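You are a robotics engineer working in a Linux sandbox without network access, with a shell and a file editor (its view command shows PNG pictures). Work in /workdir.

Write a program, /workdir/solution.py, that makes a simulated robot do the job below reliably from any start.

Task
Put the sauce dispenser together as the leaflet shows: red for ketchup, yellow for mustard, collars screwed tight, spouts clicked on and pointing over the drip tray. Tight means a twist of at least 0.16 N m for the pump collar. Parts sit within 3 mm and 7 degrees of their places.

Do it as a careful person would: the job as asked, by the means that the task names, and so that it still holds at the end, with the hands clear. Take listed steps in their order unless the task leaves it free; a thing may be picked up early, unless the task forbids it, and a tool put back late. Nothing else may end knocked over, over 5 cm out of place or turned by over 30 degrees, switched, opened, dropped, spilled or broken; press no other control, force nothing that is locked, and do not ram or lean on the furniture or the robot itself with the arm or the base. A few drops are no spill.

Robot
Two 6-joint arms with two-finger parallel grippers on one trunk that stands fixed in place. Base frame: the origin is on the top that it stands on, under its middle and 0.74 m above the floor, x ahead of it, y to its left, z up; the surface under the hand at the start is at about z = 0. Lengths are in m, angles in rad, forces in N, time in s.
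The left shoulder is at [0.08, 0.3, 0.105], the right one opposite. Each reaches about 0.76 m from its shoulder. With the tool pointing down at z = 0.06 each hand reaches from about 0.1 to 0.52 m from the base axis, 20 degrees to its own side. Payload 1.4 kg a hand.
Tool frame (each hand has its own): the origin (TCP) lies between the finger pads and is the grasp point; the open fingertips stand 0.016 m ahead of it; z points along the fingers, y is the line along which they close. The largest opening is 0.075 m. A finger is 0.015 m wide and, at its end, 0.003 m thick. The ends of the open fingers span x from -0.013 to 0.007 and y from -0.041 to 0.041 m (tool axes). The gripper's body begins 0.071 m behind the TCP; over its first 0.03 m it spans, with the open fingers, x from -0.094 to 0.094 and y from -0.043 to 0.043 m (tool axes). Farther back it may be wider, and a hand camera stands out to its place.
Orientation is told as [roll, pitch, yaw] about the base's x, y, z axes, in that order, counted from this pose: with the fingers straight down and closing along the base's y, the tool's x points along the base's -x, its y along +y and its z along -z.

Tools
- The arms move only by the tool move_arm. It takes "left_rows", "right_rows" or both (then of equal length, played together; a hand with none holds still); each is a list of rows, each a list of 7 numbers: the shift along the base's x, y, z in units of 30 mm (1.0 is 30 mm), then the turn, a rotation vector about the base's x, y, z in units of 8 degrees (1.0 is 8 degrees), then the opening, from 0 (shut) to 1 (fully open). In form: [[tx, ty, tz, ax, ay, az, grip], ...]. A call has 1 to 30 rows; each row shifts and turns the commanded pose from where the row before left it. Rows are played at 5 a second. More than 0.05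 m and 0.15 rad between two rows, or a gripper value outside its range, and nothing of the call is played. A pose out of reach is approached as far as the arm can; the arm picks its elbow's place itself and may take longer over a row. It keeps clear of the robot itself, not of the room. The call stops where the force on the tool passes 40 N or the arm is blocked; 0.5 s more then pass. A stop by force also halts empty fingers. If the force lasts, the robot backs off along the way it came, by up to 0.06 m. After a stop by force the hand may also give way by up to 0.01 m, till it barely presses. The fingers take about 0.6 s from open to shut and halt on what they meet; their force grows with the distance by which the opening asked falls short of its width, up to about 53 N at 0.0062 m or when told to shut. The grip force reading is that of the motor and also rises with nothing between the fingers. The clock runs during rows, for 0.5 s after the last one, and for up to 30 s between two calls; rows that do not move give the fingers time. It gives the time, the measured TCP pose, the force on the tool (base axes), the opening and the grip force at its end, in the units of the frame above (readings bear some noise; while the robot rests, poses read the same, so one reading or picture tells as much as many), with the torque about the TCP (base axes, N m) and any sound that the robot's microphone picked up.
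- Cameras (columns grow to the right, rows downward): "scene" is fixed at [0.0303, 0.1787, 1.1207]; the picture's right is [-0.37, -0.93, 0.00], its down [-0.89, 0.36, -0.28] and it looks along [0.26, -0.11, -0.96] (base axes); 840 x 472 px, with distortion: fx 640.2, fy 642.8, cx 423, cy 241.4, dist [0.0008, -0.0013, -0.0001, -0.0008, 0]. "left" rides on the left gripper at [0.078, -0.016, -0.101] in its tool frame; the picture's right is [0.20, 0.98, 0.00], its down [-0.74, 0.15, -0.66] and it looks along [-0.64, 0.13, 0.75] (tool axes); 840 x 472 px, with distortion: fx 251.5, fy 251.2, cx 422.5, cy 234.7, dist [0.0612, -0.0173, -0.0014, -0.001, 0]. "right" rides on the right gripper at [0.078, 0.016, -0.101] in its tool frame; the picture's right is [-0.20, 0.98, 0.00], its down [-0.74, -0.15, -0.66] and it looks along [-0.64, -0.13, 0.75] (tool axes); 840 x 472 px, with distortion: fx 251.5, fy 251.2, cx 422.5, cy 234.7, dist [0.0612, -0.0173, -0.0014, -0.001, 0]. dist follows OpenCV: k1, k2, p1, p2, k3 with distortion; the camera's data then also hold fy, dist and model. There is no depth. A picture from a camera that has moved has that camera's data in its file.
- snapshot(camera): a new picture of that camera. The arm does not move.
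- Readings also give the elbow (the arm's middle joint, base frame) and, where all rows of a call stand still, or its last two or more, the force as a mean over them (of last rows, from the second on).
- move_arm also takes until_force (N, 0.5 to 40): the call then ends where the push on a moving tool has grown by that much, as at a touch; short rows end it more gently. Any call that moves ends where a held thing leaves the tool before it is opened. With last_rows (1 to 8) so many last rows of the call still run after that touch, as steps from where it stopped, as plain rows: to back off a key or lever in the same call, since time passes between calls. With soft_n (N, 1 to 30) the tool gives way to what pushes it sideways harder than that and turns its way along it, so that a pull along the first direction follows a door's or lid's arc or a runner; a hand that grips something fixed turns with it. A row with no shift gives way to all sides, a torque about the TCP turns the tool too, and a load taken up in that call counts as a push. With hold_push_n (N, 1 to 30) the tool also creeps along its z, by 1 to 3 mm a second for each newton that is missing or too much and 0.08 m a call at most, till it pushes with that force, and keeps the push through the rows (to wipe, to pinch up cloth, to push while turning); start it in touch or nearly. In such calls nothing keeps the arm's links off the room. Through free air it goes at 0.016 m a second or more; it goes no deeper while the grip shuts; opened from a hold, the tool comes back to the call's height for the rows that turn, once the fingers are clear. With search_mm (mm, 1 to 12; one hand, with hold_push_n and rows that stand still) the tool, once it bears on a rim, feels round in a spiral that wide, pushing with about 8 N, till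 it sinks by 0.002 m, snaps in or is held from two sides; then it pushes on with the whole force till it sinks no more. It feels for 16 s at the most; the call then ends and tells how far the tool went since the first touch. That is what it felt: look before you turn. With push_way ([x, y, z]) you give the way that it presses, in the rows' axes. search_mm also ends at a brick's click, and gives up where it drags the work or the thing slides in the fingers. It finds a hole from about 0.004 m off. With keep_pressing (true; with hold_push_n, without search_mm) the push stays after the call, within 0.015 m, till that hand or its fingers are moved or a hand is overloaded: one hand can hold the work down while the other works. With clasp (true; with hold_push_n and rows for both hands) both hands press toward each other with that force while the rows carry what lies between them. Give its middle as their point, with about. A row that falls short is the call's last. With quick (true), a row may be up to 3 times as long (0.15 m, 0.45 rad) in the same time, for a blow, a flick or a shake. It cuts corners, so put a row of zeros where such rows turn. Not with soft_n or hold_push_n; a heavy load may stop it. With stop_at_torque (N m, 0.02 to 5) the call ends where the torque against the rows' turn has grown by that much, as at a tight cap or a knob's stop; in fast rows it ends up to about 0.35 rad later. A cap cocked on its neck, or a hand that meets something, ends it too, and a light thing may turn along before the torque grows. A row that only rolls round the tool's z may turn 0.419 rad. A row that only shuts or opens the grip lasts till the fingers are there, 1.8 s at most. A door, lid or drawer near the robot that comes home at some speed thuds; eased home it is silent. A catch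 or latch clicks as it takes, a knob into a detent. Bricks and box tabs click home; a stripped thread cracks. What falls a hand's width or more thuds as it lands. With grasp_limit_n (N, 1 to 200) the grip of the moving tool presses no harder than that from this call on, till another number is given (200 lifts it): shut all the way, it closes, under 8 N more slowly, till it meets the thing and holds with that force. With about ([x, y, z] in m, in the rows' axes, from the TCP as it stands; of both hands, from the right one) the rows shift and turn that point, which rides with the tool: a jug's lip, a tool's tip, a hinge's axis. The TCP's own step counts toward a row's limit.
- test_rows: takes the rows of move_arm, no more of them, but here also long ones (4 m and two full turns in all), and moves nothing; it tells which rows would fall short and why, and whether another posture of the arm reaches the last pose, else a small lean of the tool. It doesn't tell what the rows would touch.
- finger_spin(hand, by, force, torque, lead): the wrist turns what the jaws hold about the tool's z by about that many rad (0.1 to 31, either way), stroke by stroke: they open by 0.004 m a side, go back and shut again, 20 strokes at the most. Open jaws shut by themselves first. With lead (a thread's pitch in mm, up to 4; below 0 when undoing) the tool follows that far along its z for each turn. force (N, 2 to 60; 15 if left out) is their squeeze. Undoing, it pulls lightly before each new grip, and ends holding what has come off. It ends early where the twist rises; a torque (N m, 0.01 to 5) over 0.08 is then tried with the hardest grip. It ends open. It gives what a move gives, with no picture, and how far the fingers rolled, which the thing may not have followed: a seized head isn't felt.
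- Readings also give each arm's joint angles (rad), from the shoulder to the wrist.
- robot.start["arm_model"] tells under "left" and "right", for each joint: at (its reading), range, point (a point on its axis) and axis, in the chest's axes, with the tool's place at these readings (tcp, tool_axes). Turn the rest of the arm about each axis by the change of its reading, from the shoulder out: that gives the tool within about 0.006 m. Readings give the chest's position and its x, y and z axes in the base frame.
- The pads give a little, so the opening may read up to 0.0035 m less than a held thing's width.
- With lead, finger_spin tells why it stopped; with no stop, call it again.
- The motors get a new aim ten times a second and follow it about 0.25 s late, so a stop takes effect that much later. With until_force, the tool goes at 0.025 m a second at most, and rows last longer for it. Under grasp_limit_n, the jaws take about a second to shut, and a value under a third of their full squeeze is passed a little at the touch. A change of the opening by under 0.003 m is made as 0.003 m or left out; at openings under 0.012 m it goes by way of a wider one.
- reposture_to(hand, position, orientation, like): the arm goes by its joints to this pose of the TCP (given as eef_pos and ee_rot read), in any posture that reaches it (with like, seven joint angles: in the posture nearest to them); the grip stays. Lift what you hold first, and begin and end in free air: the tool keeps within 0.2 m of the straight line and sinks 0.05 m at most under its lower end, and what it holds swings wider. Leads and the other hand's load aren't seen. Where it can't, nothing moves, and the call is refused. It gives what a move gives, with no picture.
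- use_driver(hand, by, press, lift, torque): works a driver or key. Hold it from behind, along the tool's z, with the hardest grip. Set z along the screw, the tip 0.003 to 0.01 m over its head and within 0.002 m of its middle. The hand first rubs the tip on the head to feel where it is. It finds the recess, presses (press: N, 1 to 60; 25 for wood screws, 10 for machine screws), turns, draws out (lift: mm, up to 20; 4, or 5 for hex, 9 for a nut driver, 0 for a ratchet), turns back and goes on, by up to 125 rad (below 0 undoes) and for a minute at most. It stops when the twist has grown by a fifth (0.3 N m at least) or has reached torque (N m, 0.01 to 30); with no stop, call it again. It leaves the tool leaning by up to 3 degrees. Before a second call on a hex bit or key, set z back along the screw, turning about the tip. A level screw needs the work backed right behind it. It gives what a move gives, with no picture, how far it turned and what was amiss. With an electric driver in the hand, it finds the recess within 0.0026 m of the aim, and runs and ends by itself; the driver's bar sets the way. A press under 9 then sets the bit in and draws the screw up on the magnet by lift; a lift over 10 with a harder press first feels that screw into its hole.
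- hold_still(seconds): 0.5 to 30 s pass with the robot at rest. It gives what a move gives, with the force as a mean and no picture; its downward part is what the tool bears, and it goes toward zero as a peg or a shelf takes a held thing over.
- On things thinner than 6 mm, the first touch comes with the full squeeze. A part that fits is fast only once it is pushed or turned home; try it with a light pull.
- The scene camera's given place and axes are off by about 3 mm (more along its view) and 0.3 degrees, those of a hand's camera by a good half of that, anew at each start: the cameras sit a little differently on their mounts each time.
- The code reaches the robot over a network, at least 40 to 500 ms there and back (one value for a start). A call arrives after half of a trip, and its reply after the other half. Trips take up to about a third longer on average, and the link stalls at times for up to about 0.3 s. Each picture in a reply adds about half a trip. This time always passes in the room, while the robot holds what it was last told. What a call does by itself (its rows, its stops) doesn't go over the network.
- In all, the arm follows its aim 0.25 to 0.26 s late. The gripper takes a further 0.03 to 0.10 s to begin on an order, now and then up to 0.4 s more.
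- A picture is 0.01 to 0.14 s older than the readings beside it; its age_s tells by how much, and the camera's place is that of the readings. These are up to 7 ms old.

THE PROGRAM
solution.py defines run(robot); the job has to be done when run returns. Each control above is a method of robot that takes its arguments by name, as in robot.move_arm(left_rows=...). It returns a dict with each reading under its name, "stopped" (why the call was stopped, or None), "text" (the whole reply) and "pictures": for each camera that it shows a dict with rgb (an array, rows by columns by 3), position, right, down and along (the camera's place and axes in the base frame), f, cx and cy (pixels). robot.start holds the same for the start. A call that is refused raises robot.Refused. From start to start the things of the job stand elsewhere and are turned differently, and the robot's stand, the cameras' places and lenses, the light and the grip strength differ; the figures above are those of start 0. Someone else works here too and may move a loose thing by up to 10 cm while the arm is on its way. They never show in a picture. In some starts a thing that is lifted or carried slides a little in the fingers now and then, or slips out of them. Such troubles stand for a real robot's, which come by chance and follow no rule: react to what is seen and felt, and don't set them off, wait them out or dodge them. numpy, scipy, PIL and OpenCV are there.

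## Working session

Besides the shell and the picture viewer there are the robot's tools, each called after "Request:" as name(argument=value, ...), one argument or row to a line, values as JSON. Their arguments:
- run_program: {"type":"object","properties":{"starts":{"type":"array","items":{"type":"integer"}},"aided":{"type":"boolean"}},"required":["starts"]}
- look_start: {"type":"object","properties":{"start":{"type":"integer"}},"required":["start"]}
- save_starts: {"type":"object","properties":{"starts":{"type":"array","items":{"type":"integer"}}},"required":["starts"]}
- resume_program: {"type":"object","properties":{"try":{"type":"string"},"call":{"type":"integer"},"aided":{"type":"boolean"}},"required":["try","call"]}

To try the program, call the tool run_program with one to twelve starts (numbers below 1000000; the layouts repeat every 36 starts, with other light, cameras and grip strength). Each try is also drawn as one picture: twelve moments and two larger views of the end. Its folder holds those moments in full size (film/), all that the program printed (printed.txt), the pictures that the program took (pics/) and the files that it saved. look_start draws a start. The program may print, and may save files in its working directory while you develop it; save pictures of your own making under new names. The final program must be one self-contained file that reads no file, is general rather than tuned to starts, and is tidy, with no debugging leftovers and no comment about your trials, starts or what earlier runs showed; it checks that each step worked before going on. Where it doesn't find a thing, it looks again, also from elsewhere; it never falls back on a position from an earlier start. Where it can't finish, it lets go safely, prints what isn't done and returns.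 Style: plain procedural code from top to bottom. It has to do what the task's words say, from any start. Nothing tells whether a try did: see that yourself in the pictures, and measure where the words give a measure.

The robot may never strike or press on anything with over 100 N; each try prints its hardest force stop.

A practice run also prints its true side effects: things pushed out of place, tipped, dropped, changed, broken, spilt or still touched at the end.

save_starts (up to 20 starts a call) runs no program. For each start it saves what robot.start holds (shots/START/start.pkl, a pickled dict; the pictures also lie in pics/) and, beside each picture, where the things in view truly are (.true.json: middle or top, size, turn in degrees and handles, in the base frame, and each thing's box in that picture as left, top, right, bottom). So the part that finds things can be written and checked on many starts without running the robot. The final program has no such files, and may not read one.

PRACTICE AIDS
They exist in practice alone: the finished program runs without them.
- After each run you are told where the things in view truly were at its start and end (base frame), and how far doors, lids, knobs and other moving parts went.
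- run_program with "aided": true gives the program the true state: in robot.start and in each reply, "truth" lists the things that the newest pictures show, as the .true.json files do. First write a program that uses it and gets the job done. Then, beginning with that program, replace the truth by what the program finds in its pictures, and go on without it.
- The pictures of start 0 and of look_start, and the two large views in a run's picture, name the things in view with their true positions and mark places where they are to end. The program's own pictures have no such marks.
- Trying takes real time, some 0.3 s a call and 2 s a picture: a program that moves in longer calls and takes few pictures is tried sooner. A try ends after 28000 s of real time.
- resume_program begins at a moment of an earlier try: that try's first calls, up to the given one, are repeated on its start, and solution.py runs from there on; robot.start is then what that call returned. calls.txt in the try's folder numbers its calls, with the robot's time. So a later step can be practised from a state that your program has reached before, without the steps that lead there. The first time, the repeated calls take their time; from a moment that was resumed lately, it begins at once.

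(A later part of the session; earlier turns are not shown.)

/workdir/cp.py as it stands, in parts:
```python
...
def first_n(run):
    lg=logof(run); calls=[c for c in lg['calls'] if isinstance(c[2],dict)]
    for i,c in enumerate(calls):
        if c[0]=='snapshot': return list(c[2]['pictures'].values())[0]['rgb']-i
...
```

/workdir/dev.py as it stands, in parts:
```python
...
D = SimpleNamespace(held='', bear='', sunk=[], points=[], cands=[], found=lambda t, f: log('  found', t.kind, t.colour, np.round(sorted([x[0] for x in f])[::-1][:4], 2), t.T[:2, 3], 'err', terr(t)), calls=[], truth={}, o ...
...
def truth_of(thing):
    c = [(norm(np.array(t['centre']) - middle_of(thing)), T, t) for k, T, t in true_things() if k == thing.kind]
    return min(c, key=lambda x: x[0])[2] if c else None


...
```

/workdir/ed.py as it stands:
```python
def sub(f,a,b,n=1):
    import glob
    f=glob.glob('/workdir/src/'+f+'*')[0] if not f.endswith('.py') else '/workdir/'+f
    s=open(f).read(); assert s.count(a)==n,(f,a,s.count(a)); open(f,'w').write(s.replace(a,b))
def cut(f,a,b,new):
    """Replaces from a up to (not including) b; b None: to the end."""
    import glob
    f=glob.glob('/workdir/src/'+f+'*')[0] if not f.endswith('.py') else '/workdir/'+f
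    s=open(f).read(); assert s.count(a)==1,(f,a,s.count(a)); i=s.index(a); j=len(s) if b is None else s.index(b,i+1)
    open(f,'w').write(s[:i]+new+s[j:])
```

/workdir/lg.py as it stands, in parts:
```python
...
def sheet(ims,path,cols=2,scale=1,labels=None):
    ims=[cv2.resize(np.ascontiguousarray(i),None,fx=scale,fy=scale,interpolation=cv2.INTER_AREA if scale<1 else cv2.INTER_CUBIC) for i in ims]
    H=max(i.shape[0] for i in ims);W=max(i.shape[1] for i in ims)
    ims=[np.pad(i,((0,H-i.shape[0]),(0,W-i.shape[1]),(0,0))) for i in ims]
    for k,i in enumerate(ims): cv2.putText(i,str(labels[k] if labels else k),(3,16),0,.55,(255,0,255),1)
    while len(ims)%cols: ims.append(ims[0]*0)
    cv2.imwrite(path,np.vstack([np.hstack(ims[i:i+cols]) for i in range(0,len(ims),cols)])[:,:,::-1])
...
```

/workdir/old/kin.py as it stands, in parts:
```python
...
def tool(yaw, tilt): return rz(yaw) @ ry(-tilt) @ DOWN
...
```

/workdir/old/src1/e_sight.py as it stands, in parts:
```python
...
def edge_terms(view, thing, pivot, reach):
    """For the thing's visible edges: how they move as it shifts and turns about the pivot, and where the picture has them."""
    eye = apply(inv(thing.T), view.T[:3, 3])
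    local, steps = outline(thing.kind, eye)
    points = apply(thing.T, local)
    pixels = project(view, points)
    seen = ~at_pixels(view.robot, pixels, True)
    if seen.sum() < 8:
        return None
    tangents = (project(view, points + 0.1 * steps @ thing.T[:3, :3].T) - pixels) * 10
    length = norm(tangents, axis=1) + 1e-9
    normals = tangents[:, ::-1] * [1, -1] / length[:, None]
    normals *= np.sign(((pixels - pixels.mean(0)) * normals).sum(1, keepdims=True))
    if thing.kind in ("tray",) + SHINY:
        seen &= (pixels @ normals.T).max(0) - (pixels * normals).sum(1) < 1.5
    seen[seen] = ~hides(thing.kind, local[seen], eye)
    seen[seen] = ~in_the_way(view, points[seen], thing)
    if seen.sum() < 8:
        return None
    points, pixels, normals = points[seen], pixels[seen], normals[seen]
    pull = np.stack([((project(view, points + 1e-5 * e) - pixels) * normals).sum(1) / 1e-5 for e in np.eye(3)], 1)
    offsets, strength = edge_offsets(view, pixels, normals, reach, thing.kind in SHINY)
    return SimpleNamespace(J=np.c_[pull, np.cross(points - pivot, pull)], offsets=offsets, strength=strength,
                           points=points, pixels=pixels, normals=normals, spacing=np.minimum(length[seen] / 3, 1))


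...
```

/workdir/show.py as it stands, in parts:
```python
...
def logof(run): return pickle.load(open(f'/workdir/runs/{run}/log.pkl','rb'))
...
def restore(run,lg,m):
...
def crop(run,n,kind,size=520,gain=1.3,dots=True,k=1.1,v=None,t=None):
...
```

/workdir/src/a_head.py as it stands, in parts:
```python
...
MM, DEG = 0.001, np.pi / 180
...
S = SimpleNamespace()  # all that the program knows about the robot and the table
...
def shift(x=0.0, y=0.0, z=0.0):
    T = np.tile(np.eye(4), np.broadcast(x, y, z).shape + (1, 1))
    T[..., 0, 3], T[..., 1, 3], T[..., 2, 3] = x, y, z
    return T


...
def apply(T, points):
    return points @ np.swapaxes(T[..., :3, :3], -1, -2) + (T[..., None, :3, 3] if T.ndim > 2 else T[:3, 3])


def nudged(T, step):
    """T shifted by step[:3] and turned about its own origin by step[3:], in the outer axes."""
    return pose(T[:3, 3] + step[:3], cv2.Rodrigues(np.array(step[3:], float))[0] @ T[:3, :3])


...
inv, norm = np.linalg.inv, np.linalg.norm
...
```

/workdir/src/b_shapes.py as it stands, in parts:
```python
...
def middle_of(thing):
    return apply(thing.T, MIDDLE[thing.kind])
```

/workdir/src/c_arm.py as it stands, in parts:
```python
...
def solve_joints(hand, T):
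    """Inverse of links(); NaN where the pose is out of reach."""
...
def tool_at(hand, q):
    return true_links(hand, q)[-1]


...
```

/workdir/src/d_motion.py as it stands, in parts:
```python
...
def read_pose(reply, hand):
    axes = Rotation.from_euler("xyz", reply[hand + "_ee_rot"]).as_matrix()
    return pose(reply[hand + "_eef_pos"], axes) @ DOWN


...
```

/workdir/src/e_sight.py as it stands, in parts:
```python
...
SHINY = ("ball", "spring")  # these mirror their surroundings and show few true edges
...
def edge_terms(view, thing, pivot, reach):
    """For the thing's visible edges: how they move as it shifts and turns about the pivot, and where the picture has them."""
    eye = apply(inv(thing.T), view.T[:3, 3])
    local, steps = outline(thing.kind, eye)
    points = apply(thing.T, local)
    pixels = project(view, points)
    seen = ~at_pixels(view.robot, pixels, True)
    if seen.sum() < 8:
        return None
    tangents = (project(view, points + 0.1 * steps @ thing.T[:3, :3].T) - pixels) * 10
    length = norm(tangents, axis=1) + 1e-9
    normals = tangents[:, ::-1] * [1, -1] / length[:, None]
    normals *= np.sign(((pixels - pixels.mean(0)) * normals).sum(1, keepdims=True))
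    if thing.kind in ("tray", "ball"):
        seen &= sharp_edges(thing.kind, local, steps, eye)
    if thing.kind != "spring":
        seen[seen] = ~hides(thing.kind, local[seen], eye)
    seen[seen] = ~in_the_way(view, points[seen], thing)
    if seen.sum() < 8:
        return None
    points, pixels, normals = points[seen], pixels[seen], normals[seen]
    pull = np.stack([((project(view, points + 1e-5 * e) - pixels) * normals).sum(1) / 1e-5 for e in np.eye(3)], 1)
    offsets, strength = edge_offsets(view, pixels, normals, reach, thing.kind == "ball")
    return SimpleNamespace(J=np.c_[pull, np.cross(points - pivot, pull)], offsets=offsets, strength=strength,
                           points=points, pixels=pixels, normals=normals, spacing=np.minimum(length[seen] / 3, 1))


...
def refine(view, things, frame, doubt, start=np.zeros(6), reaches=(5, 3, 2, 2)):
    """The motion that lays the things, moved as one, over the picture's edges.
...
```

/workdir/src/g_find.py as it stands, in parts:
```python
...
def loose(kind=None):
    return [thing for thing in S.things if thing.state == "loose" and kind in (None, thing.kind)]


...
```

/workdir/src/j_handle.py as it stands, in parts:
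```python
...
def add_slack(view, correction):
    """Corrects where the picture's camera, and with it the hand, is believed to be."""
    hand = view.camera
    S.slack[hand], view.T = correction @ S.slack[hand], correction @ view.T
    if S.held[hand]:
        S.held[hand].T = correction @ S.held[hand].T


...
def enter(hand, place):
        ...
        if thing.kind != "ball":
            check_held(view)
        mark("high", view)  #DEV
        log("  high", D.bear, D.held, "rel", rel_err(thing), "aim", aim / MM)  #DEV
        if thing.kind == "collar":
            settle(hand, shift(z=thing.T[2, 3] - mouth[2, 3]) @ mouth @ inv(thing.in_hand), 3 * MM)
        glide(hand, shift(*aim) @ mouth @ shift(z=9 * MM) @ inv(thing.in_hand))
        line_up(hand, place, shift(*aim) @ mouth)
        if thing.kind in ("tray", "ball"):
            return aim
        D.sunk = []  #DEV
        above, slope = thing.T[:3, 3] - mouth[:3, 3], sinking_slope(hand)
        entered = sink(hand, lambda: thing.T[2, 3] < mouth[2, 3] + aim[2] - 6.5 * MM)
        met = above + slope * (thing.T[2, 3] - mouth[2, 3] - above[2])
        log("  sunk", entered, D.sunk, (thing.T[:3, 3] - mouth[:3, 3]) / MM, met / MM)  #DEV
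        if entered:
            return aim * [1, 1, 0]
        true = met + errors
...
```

```bash
cd /workdir && grep -n -B12 -A22 "search_mm" old/exp_015.py | cut -c1-170 | head -120; grep -l "spiral\|sank" runs/*/dbg.txt; for f in $(grep -l "sank" runs/*/dbg.txt); do grep -B2 -A2 "sank\|felt" $f | cut -c1-420; done | head -40
```

```text
83-            e=W@difference(g@foot(),tool_now(hand)@foot())
84-            if norm(e[:2])<.5*MM and norm(e[2:])<.9*MM: break
85-            trim(hand,g,foot()[:3,3],W)
86-        log('  ',k,*txt)
87-        w0=where(); tr=[]
88-        for k in range(4):
89-            send(hand,[S.q[hand]+DROOP+np.eye(6)[1]*(FRICTION[1]+(.012 if k<3 else .02))]*2); tr.append(round(float(where()[2]),1))
90-            if where()[2]<-6: break
91-        view=look(hand); txt=see_dispenser(view),see_held(view,thing); mark('down',view)
92-        log('  OFFSET',o,'from',w0,'to',where(),tr,*txt)
93-        if o[2] and where()[2]>-4:
94-            t=S.reply['time']
95:            take_readings(S.robot.move_arm(**{hand+'_rows':[[0]*6+[0]]*5},hold_push_n=5,search_mm=o[2],push_way=[0,0,-1]))
96-            view=look(hand); txt=see_dispenser(view),see_held(view,thing); mark('searched',view)
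97-            log('  SEARCHED',where(),round(S.reply['time']-t),S.reply[hand+'_force'],*txt)
98-            resync(hand)
99-        if o!=(0,0,0): glide(hand,shift(z=(9-where()[2])*MM)@tool_now(hand))
100-    for k in range(10):
101-        z=where()[2]*MM+how.entry; left=z-how.seat-how.release
102-        if left<1.5*MM: break
103-        glide(hand,goal(z-min(left,12*MM)),5*MM); log('    lower',where(),S.reply[hand+'_force'])
104-        if z-(where()[2]*MM+how.entry)<.3*min(left,12*MM): log('  BLOCKED'); break
105-    view=look(hand); log('  ',see_dispenser(view),see_held(view,thing)); mark('lowered',view)
106-    log('LOWERED',brief(truth_of(thing)))
107-    thing.seat=seat@shift(z=how.seat)
108-    if keep: return hand
109-    release(hand); thing.T=S.dispenser.T@thing.seat
110-    view=look(hand); log('  ',see_dispenser(view)); mark('left',view)
111-    log('RESULT',brief(truth_of(thing)))
112-
113-def start(robot):
114-    begin(robot)
115-    truth_map(None)
116-    for h in SIDE: park(h)
117-    calibrate([look('scene')])
runs/013_start21/dbg.txt
[567 619s]    1 disp 0.67 te [-1.3   -0.156  0.534] held 1.00 [ 2.988 -0.821 -0.435] -0.0 te [-1.338 -0.389  0.77 ] tilt 2
[572 623s]   OFFSET (-1.5, 0, 5) from [-2.1   -0.104  4.246] to [-1.776  0.25   0.099] [1.3, -0.9, -1.0, -1.2] disp 0.65 te [-2.229 -0.43   0.345] held 1.00 [ 2.682 -0.866 -0.718] 0.0 te [-2.309 -0.273 -0.036] tilt 2
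[573 623s]   NOTE move_arm stopped in row 5 (left hand): it sank and bears again, or is held from two sides; the commanded pose is now the measured one the left tool went since the first touch: [-0.0005, -0.0022, -0.0219] | stopped in row 5 (left hand): it sank and bears again, or is held from two sides; the commanded pose is now the measured one
[574 641s]   SEARCHED [ -1.187  -0.987 -21.724] 18 [1.1, -0.1, 2.9] disp 0.71 te [-2.12  -0.782  0.418] held 1.00 [ 2.936 -0.506 -0.511] -0.0 te [-2.275 -1.155  0.689] tilt 4
[586 650s]    4 disp 0.70 te [-1.531 -0.309  0.233] held 1.00 [ 2.825 -0.644 -0.345] -0.0 te [-1.397 -0.58   0.689] tilt 2
--
[599 678s]    1 disp 0.72 te [-1.307 -0.292  0.428] held 1.00 [ 2.975 -0.341 -0.294] -0.0 te [-1.052 -0.396  0.556] tilt 1
[604 682s]   OFFSET (0, -1.5, 5) from [-0.682 -1.721  5.142] to [-0.069 -1.836  0.063] [0.2, -0.5, -0.6, -0.7] disp 0.72 te [-1.532 -0.113 -0.26 ] held 1.00 [ 2.847 -0.335 -0.299] -0.0 te [-1.616 -0.034 -0.315] tilt 2
[605 682s]   NOTE move_arm stopped in row 5 (left hand): it sank and bears again, or is held from two sides; the commanded pose is now the measured one the left tool went since the first touch: [0.0008, 0.0031, -0.0227] | stopped in row 5 (left hand): it sank and bears again, or is held from two sides; the commanded pose is now the measured one
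[606 697s]   SEARCHED [ -1.487   0.219 -22.854] 15 [0.2, 0.2, 3.3] disp 0.79 te [-1.071  0.024 -0.218] held 1.00 [ 3.037 -0.318  0.06 ] -0.0 te [-1.059 -0.009  0.187] tilt 2
[612 702s]    1 disp 0.73 te [-1.474 -0.785  0.262] held 1.00 [ 2.863 -0.341 -0.089] -0.0 te [-1.444 -0.864  0.279] tilt 1
--
[717 798s]    7 disp 0.72 te [-0.338  0.213 -0.492] held 0.84 [-5.635 -1.516  1.121] -5.0 te [-3.318  2.753  3.49 ] tilt 5
[722 802s]   OFFSET (0, 3, 5) from [0.128 2.863 4.431] to [0.356 2.887 3.362] [3.3, 3.0, 2.9, 2.7] disp 0.71 te [-0.67  -0.231 -0.944] held 0.83 [-5.697 -1.486  1.249] -5.0 te [-3.38   1.77   2.805] tilt 5
[723 802s]   NOTE move_arm stopped in row 5 (left hand): it sank and bears again, or is held from two sides; the commanded pose is now the measured one the left tool went since the first touch: [0.0025, -0.0045, -0.031] | stopped in row 5 (left hand): it sank and bears again, or is held from two sides; the commanded pose is now the measured one
[724 809s]   SEARCHED [ -3.955   0.366 -27.28 ] 8 [-0.2, 0.0, 2.6] disp 0.67 te [-1.284  0.446  0.689] held 0.97 [-0.625 -1.685 -1.073] -1.4 te [-4.492  3.581  3.887] tilt 9
[745 824s]    9 disp 0.70 te [-0.868  0.253  0.749] held 0.81 [-3.988 -1.385  0.632] -3.6 te [-2.816  1.863  2.492] tilt 5
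[750 828s]   OFFSET (0, -3, 5) from [-0.293 -2.864  4.071] to [-0.474 -2.746  0.908] [2.5, 1.5, 1.4, 1.3] disp 0.71 te [-1.513  0.21   0.547] held 0.83 [-3.359 -1.417  1.253] -2.2 te [-2.492  0.952  1.916] tilt 6
[751 828s]   NOTE move_arm stopped in row 5 (left hand): it sank and bears again, or is held from two sides; the commanded pose is now the measured one the left tool went since the first touch: [0.0015, -0.0007, -0.0296] | stopped in row 5 (left hand): it sank and bears again, or is held from two sides; the commanded pose is now the measured one
[752 836s]   SEARCHED [ -2.509  -1.137 -27.238] 8 [0.5, 1.0, 3.4] disp 0.66 te [-2.098 -0.741  0.155] held 0.97 [-0.454 -1.435 -1.149] -1.1 te [-5.882  1.745  2.851] tilt 7
[756 841s]    0 disp 0.67 te [-1.572 -1.023  0.24 ] held 0.81 [-2.509 -1.452 -0.067] -2.4 te [-4.17   1.31   3.442] tilt 6
```

```bash
cd /workdir && cat > t.py <<'E'
from cp import *
ims=[];labs=[]
for run in ['021_start10','021_start21','021_start8']:
    lg=logof(run); V=lg['views']; k=0
    for i,m in enumerate(V):
        h=[t for t in m['things'] if t.state=='held' and t.kind=='spring']
        if m['tag']=='held' and h and V[i-1]['tag']=='loose':
            k+=1
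            if k>(2 if run[-2:]=='21' else 1): continue
            hv=[x for x in V[i:] if x['tag']=='hover'][0]
            for mm in (V[i-1],m,hv):
                ims.append(crop(run,mm['n'],'spring',400,1.3,True,1.5)); labs.append(f"{run[4:]} {mm['n']} {mm['tag']}")
sheet(ims,'v/a.png',3,1,labs)
E
python3 t.py
```

```text
(no output)
```

View /workdir/v/a.png

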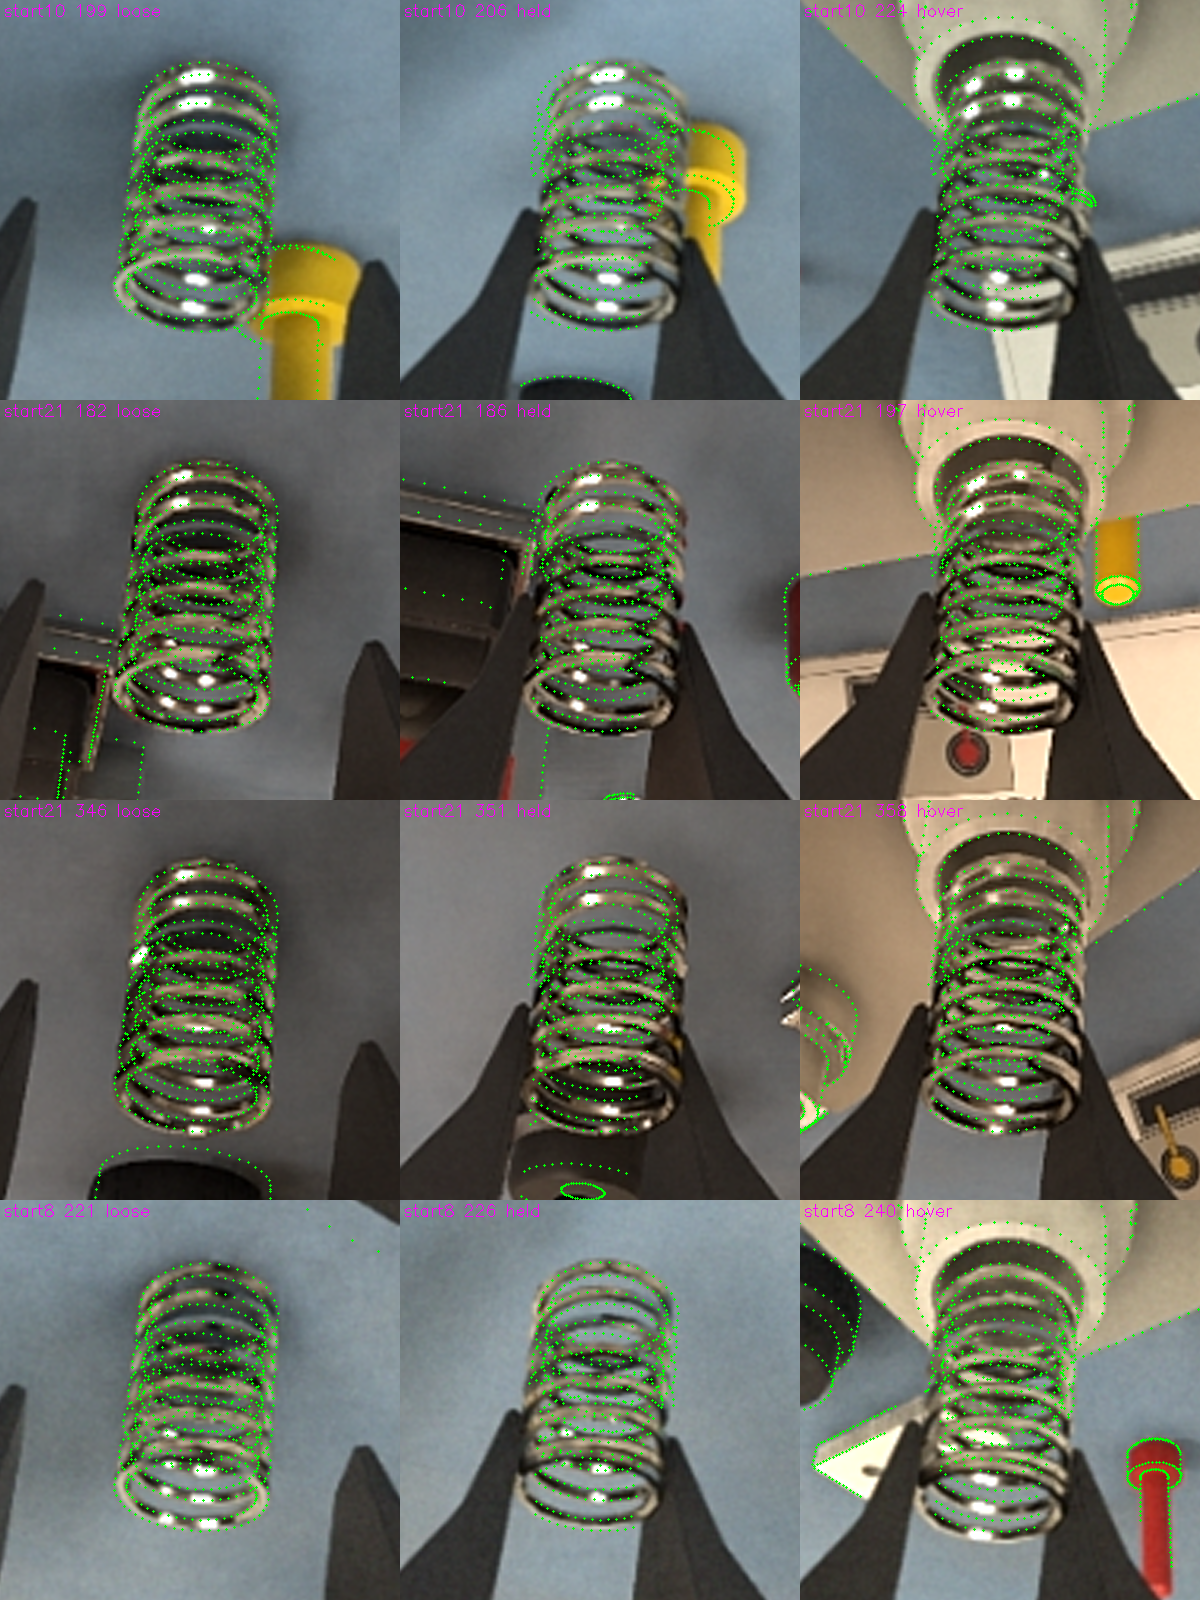

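```bash
cd /workdir && cat > t.py <<'E'
from cp import *
D.out=open('/dev/null','w')
for run in sorted(glob.glob('runs/021*')):
    run=run[5:]; lg=logof(run); V=lg['views']; out=[]
    for i,m in enumerate(V):
        if m['tag']=='loose' and i+1<len(V) and V[i-1]['tag']=='loose' and V[i+1]['tag']!='loose':
            v=restore(run,lg,m); h=m['camera']; tool=v.T@inv(S.mount[h])
            t=min(loose(),key=lambda t:norm(t.T[:2,3]-tool[:2,3]))
            z1=V[i-1]['extra']['slack'][h][2,3]/MM; z2=S.slack[h][2,3]/MM
            # same picture, other things as landmarks
            marks=[x for x in S.things if x.kind not in SHINY and x is not t and x.state!='held']
            add_slack(v,inv(S.slack[h]))
            mo,ma=refine(v,marks,shift(*t.T[:3,3]),[4,4,3,.5,.5,.7],reaches=(7,4,2,2))
            out.append(f"{t.kind[:3]}{h[0]} {z1:.1f},{z2:.1f}/{-(apply(mo,t.T[:3,3])[2])/MM:.1f}({ma:.1f})")
    print(run[9:],' | '.join(out))
E
python3 t.py
```

```text
1 tral 0.3,2.0/3.3(0.7) | barr 1.0,1.3/1.5(0.8) | barl 1.3,2.0/-0.2(0.2) | balr -0.0,0.3/0.2(0.2) | ball 0.0,0.1/1.8(0.6)
10 tral 0.3,1.7/0.1(0.7) | barr 1.3,1.8/1.7(0.7) | barl 0.6,1.0/1.9(0.8) | balr -0.0,-0.2/0.2(0.8) | balr -0.0,0.1/-0.1(0.5) | sprl 0.2,0.9/0.0(0.7) | sprl -0.1,0.6/0.1(0.6) | sprr 0.7,1.1/-0.6(0.5) | plur 0.7,2.1/-0.1(0.5) | plul 0.1,0.5/0.7(0.5) | colr 0.8,1.0/0.8(0.7) | coll 1.1,2.0/-0.0(0.0)
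2 tral -1.1,-3.2/-3.4(0.9) | trar 0.4,-0.3/-1.1(0.8)
21 tral 0.3,0.6/0.3(0.8) | barl -0.6,-1.4/-0.4(0.7) | barr 0.3,0.6/0.9(0.7) | balr -0.0,-0.0/0.1(0.4) | balr -0.0,-0.1/0.0(0.4) | sprl 0.4,1.1/-0.9(0.7) | sprl 0.4,0.7/-2.3(0.7) | sprl 0.0,0.2/-1.2(0.6) | sprl -0.1,0.5/-1.2(0.5) | sprl -0.1,0.4/0.5(0.5) | sprl 0.5,1.4/1.3(0.9) | plur 0.2,0.2/0.5(0.7) | plul -0.1,-0.0/0.5(0.3) | coll -0.4,-1.6/-2.5(0.5)
5 tral 1.6,2.5/-0.3(0.3) | barl -0.4,-0.5/1.9(0.6) | barr 0.7,1.0/1.3(0.6) | balr 0.0,-0.1/0.6(0.7)
6 tral 0.4,1.5/0.3(0.4) | barl 0.3,0.7/1.2(0.3) | barl 1.1,1.6/0.6(0.4) | balr -0.1,-0.0/0.4(0.3) | balr 0.0,0.1/0.1(0.4)
8 tral 1.0,1.9/-0.0(0.0) | barr 1.2,1.5/3.3(0.5) | barl 0.8,0.9/0.7(0.9) | balr -0.1,-0.0/-1.4(0.3) | balr -0.1,0.0/1.1(0.2) | sprl 0.4,0.6/1.9(0.7) | sprr 0.4,1.3/-0.5(0.8) | sprr 0.3,0.5/-0.4(0.5) | plur 1.2,1.9/1.0(0.4) | plul 0.1,0.6/1.4(0.8) | plul -0.3,-0.3/0.3(0.7) | plul -0.4,-0.6/-0.2(0.7) | colr 1.2,1.5/1.8(0.5) | coll 0.2,-0.2/-0.0(0.0)
9 tral 0.3,0.2/-1.4(0.8) | barl -0.4,-0.8/-0.8(0.8) | barl 0.7,0.6/1.7(0.8)
```

```bash
cd /workdir && cat > hv.py <<'E'
"""Collects the picks of some runs, with the true in-hand place."""
from cp import *
import copy
D.out=open('/dev/null','w')
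def picks(runs,kinds):
  out=[]
  for run in runs:
    lg=logof(run); V=lg['views']; calls=[c for c in lg['calls'] if isinstance(c[2],dict)]; n0=first_n(run)
    for i,m in enumerate(V):
        if m['tag'] not in('held','high') or V[i-1]['tag']!='loose' or i+1>=len(V): continue
        hand=m['camera']; nxt=[x for x in V[i:i+3] if x['tag']=='high']
        if not nxt: continue
        th=[t for t in m['things'] if t.state=='held'][0]
        if th.kind not in kinds: continue
        vl=restore(run,lg,V[i-1]); g=[c for c in calls[V[i-1]['n']-n0:m['n']-n0] if 'grasp_limit_n' in c[1]][0]
        tool=tool_at(hand,solve_joints(hand,read_pose(g[2],hand)))
        lo=min((t for t in S.things if t.kind==th.kind),key=lambda t:norm(t.T[:2,3]-tool[:2,3])); nom=inv(tool)@lo.T
        c=np.array([0,0,{'tray':.019,'barrel':.091,'spring':.032,'plunger':.068,'collar':.034,'spout':.014,'ball':.0095}[th.kind]])
        y=apply(nom,c)[1]; nom=shift(y=(np.sign(y)*.023 if th.kind=='tray' and abs(y)<.04 else 0 if th.kind!='tray' else y)-y)@nom
        loose_=SimpleNamespace(v=vl,things=S.things,t=lo,slack=S.slack[hand],tool=tool,m=V[i-1],m0=V[i-2])
        vh=restore(run,lg,nxt[0]); S.held[hand]=t=[t for t in S.things if t.state=='held'][0]
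        toolh=vh.T@inv(nudged(S.mount[hand],S.calibration[hand][9:]))
        p=np.array(truth_of(t)['centre']); dc=np.array(truth_of(S.dispenser)['centre'])
        true=apply(inv(toolh),middle_of(S.dispenser)+p-dc); used=inv(toolh)@t.T
        v=restore(run,lg,m); toolv=v.T@inv(nudged(S.mount[hand],S.calibration[hand][9:])); t=[t for t in S.things if t.state=='held'][0]
        out.append(SimpleNamespace(run=run,n=m['n'],m=m,mh=nxt[0],hand=hand,v=v,things=S.things,t=t,tool=toolv,nom=nom,used=used,y=y,true=true,loose=loose_,cam=apply(inv(toolv),v.T[:3,3]),tilt=np.arccos(-toolv[2,2])/DEG))
  return out
CENTRE={'tray':11,'barrel':48.5,'spring':20,'plunger':40,'collar':20,'ball':9.5}
def err(p,ih):
    c=np.array([0,0,CENTRE[p.t.kind]])*MM if p.t.kind!='spout' else np.array([0,-.035,.015])
    e=apply(ih,c)-p.true; ray=p.true-p.cam; ray/=norm(ray); a=np.cross([0,1,0],ray); a/=norm(a)
    return np.array([e@ray,e@a,e@np.cross(ray,a)])/MM
E
cat > t.py <<'E'
from hv import *
np.set_printoptions(precision=1)
P=picks([r[5:] for r in sorted(glob.glob('runs/021*'))],['ball','spring','barrel','plunger','collar'])
for k in ['ball','spring','barrel','plunger','collar']:
  for p in P:
    if p.t.kind==k: print(p.run[9:],k,p.hand[0],round(p.tilt),'nom',err(p,p.nom),'used',err(p,p.used),'y %.1f roll %.1f z %.1f'%(p.y/MM,p.nom[1,2]/DEG,p.loose.slack[2,3]/MM), 'true',p.true/MM if k=='ball' else '')
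E
python3 t.py
```

```text
1 ball r 25 nom [-3.9 -0.3  0.9] used [-2.9 -0.9  1. ] y 0.8 roll -0.2 z 0.3 true [ 1.6 -1.4 14. ]
10 ball r 23 nom [-1.  -1.2  0.6] used [-1.1 -1.2  0.7] y 0.1 roll -0.5 z -0.2 true [ 2.2 -0.8 12.2]
10 ball r 23 nom [-5.5  0.3  0.5] used [-5.5  0.3  0.4] y -0.1 roll 0.3 z 0.1 true [-0.9 -1.1 16.2]
21 ball r 35 nom [-3.7  0.8 -0.7] used [-3.8  0.8 -0.6] y 0.3 roll -0.7 z -0.0 true [-0.8  0.3 13.9]
21 ball r 23 nom [-0.4 -0.  -1. ] used [-0.4 -0.  -1.1] y 0.1 roll 0.5 z -0.1 true [ 1.9  0.9 11.2]
5 ball r 34 nom [-2.6  1.5  0.1] used [-2.6  1.5  0.2] y -0.3 roll -0.4 z -0.1 true [-0.  -0.5 13. ]
6 ball r 26 nom [-4.1 -0.4  1.4] used [-4.2 -0.4  2. ] y -0.3 roll -2.9 z -0.0 true [-2.2 -1.9 11.6]
6 ball r 37 nom [-0.2 -0.5 -0.3] used [-0.2 -0.5 -0.1] y 0.7 roll -1.1 z 0.1 true [ 3.   0.3 11.7]
8 ball r 22 nom [-3.5 -0.4  0.9] used [-3.5 -0.4  0.8] y 0.2 roll 0.5 z -0.0 true [-0.4 -1.3 13.4]
8 ball r 22 nom [-3.8  0.6  0.6] used [-3.8  0.6  0.4] y 0.1 roll 0.7 z 0.0 true [-0.3 -1.  15.1]
10 spring l 24 nom [ 2.2 -1.4 -1.9] used [ 2.3 -1.3 -1.5] y -0.6 roll 1.2 z 0.9 true 
10 spring l 25 nom [ 1.2 -1.5 -1.9] used [ 1.4 -1.3 -1.9] y -0.0 roll -0.1 z 0.6 true 
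10 spring r 45 nom [-1.7 -1.3  0.7] used [-2.  -1.1  0.6] y 0.4 roll 0.1 z 1.1 true 
21 spring l 24 nom [ 3.7 -0.8 -1.4] used [ 3.5 -1.  -1.6] y 0.8 roll 0.9 z 1.1 true 
21 spring l 24 nom [ 5.7 -1.1 -1.4] used [ 6.1 -1.1 -1.2] y -0.1 roll 0.1 z 0.7 true 
21 spring l 11 nom [ 3.  -1.6 -1.5] used [ 2.7 -1.9 -0.4] y -0.8 roll -0.2 z 0.2 true 
21 spring l 37 nom [ 6.2 -0.8 -2.3] used [ 6.4 -1.  -1.9] y -0.3 roll -1.6 z 0.5 true 
21 spring l 33 nom [ 0.4 -0.6 -1.3] used [ 0.4 -0.5 -1.2] y 0.3 roll -0.6 z 0.4 true 
21 spring l 24 nom [ 2.4 -0.7  0.4] used [ 2.8 -0.7  0.7] y 0.1 roll -2.7 z 1.4 true 
8 spring l 25 nom [ 0.2 -0.5 -0.4] used [ 4.2  1.2 -1. ] y -0.3 roll -0.4 z 0.6 true 
8 spring r 35 nom [4.2 0.2 2.1] used [4.6 0.6 1.5] y -0.5 roll 0.5 z 0.5 true 
1 barrel r 24 nom [-0.3 -0.6  0.9] used [-0.6 -0.7  0.7] y 0.3 roll 0.5 z 1.3 true 
1 barrel l 35 nom [-0.5  0.2 -0.5] used [-0.5 -0.3 -0.9] y -0.1 roll 0.9 z 2.0 true 
10 barrel r 24 nom [-1.3  0.   0.1] used [-1.3 -0.   0.3] y 1.1 roll -0.0 z 1.8 true 
10 barrel l 25 nom [-0.4 -0.1 -0. ] used [-1.3 -0.2  0.1] y 0.1 roll 1.3 z 1.0 true 
21 barrel l 23 nom [ 1.4 -0.1 -0.5] used [ 1.1  0.3 -0.4] y -0.7 roll -0.8 z -1.4 true 
21 barrel r 23 nom [-0.5  0.5 -1.3] used [-0.1  0.2 -0.8] y -0.8 roll 0.7 z 0.6 true 
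5 barrel l 22 nom [ 0.4 -0.2 -2.4] used [-0.1 -0.2  0.2] y 0.1 roll 0.5 z -0.5 true 
5 barrel r 23 nom [ 0.7  0.1 -0.1] used [0.9 0.2 0. ] y 0.4 roll -0.6 z 1.0 true 
6 barrel l 22 nom [-0.9  0.1 -0.9] used [-0.5 -0.2 -0.1] y 0.1 roll 0.3 z 0.7 true 
6 barrel l 23 nom [ 0.   0.6 -0.7] used [-0.1  0.8 -0.3] y 0.5 roll 0.6 z 1.6 true 
8 barrel r 35 nom [-0.7  0.2  0.4] used [-0.7 -0.4 -0. ] y 0.8 roll 1.3 z 1.5 true 
8 barrel l 25 nom [ 0.2 -0.1  1.9] used [1.3 0.4 0.6] y -0.5 roll 1.5 z 0.9 true 
9 barrel l 23 nom [ 0.4 -0.8  0.6] used [ 0.4 -0.5  0.2] y -0.3 roll -0.3 z -0.8 true 
10 plunger r 35 nom [-1.8  0.7 -0.4] used [-1.4  0.8 -1. ] y -0.4 roll -0.4 z 2.1 true 
10 plunger l 24 nom [-1.4 -0.1 -0.7] used [-1.9 -0.   0.2] y -0.2 roll -1.3 z 0.5 true 
21 plunger r 35 nom [-2.8 -0.4 -2.1] used [-2.5 -0.2 -1.9] y -0.1 roll -0.6 z 0.2 true 
21 plunger l 23 nom [-2.4 -0.4 -0.5] used [-2.  -0.9 -0.7] y -0.1 roll -2.1 z -0.0 true 
8 plunger r 36 nom [-0.3  0.2 -0.1] used [-0.2 -0.4 -0.7] y -0.4 roll 0.2 z 1.9 true 
8 plunger l 26 nom [-1.3 -0.2 -0.8] used [-1.2 -0.4  0.8] y 2.6 roll 4.0 z 0.6 true 
8 plunger l 24 nom [-2.3  0.9  0.9] used [-2.4  0.7  1.5] y 2.0 roll 1.6 z -0.3 true 
8 plunger l 46 nom [-1.2 -0.2  0.6] used [-0.9 -0.6  2.2] y 2.2 roll 3.5 z -0.6 true 
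10 collar r 36 nom [ 0.9 -1.5  0.1] used [ 1.1 -0.9 -0.6] y -0.1 roll 0.4 z 1.0 true 
10 collar l 22 nom [-0.4 -0.1 -1.1] used [-0.3 -0.2  0.3] y -0.5 roll -1.7 z 2.0 true 
21 collar l 24 nom [ 1.  -1.4  0.3] used [ 0.4 -1.   1. ] y -0.1 roll -0.8 z -1.6 true 
8 collar r 35 nom [ 1.7 -0.   1.1] used [ 1.5 -0.4  0.3] y -0.1 roll 1.1 z 1.5 true 
8 collar l 24 nom [ 0.1 -0.5  1.4] used [ 0.1 -0.2  1. ] y 0.6 roll 1.7 z -0.2 true 
```

```bash
cd /workdir && python3 - <<'E'
from ed import *
sub('e','if thing.kind in ("tray", "ball"):\n        seen &= sharp','if thing.kind in ("tray", *SHINY):\n        seen &= sharp')
sub('e','reach, thing.kind == "ball")','reach, thing.kind in SHINY)')
E
cat > t.py <<'E'
from hv import *
import hv,show
np.set_printoptions(precision=1)
P=picks([r[5:] for r in sorted(glob.glob('runs/021*'))],['spring']); ims=[]
for p in P:
    lg=logof(p.run); v=restore(p.run,lg,p.m); t=[t for t in S.things if t.state=='held'][0]; tool=p.tool
    res=[]
    for doubt in ([1.5,1.5,1.5,1,1,.5],[4,4,4,1,1,.5],[30,30,30,1,1,.5]):
        t.T=tool@p.nom
        mo,ma=refine(v,[t],tool,doubt,reaches=(5,3,2,2)); res.append((err(p,inv(tool)@mo@t.T),round(float(ma),2)))
    t.T=mo@t.T; ims.append(crop(None,0,0,300,v=v,t=t,k=1.4))
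    print(p.run[9:],p.hand[0],round(p.tilt),'nom',err(p,p.nom),*res)
sheet(ims,'v/a.png',4,1,[p.run[9:] for p in P])
E
python3 t.py | sed 's/array//g'
```

```text
10 l 24 nom [ 2.2 -1.4 -1.9] (([ 2. , -0.6, -0.5]), 0.76) (([ 1.9, -0.6,  0.1]), 0.81) (([ 1.8, -0.5,  0.2]), 0.78)
10 l 25 nom [ 1.2 -1.5 -1.9] (([ 1.6, -0.6, -0.7]), 0.79) (([ 2.1, -0.5, -0.5]), 0.87) (([ 2.3, -0.5, -0.5]), 0.89)
10 r 45 nom [-1.7 -1.3  0.7] (([-1.9, -0.6,  0.7]), 0.46) (([-4.2, -1. ,  0.8]), 0.56) (([-10.2,  -2. ,   0.6]), 0.48)
21 l 24 nom [ 3.7 -0.8 -1.4] (([ 3.5, -1.1, -0.7]), 0.37) (([ 1.5, -1.1, -0.3]), 0.71) (([ 0.3, -1.2, -0.2]), 0.74)
21 l 24 nom [ 5.7 -1.1 -1.4] (([ 5.4, -0.6, -1.1]), 0.44) (([ 1.8, -1. , -0.6]), 0.81) (([ 0.1, -0.8, -0.3]), 0.75)
21 l 11 nom [ 3.  -1.6 -1.5] (([ 2.3, -0.9, -0.9]), 0.81) (([ 0.7, -1. , -0.7]), 0.95) (([-0.1, -1. , -0.6]), 0.95)
21 l 37 nom [ 6.2 -0.8 -2.3] (([ 5.9, -0.9, -1.9]), 0.44) (([ 5.3,  0.9, -0.9]), 0.83) (([ 0.1, -0. , -1. ]), 0.87)
21 l 33 nom [ 0.4 -0.6 -1.3] (([ 0.4, -0.6, -0.6]), 0.92) (([ 0.5, -0.6, -0.3]), 0.9) (([ 0.4, -0.6, -0.2]), 0.92)
21 l 24 nom [ 2.4 -0.7  0.4] (([ 2.6, -0.7,  0.5]), 0.86) (([ 2.9, -0.7,  0.6]), 0.89) (([-1.4, -1.4,  0.5]), 0.63)
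8 l 25 nom [ 0.2 -0.5 -0.4] (([ 0.2,  0. , -0.9]), 0.6) (([ 1.3,  0.2, -1.1]), 0.73) (([ 1.3,  0.3, -1.3]), 0.66)
8 r 35 nom [4.2 0.2 2.1] (([4.1, 0.5, 1.2]), 0.48) (([1.8, 0.1, 0.8]), 0.87) (([1.4, 0. , 0.7]), 0.89)
```

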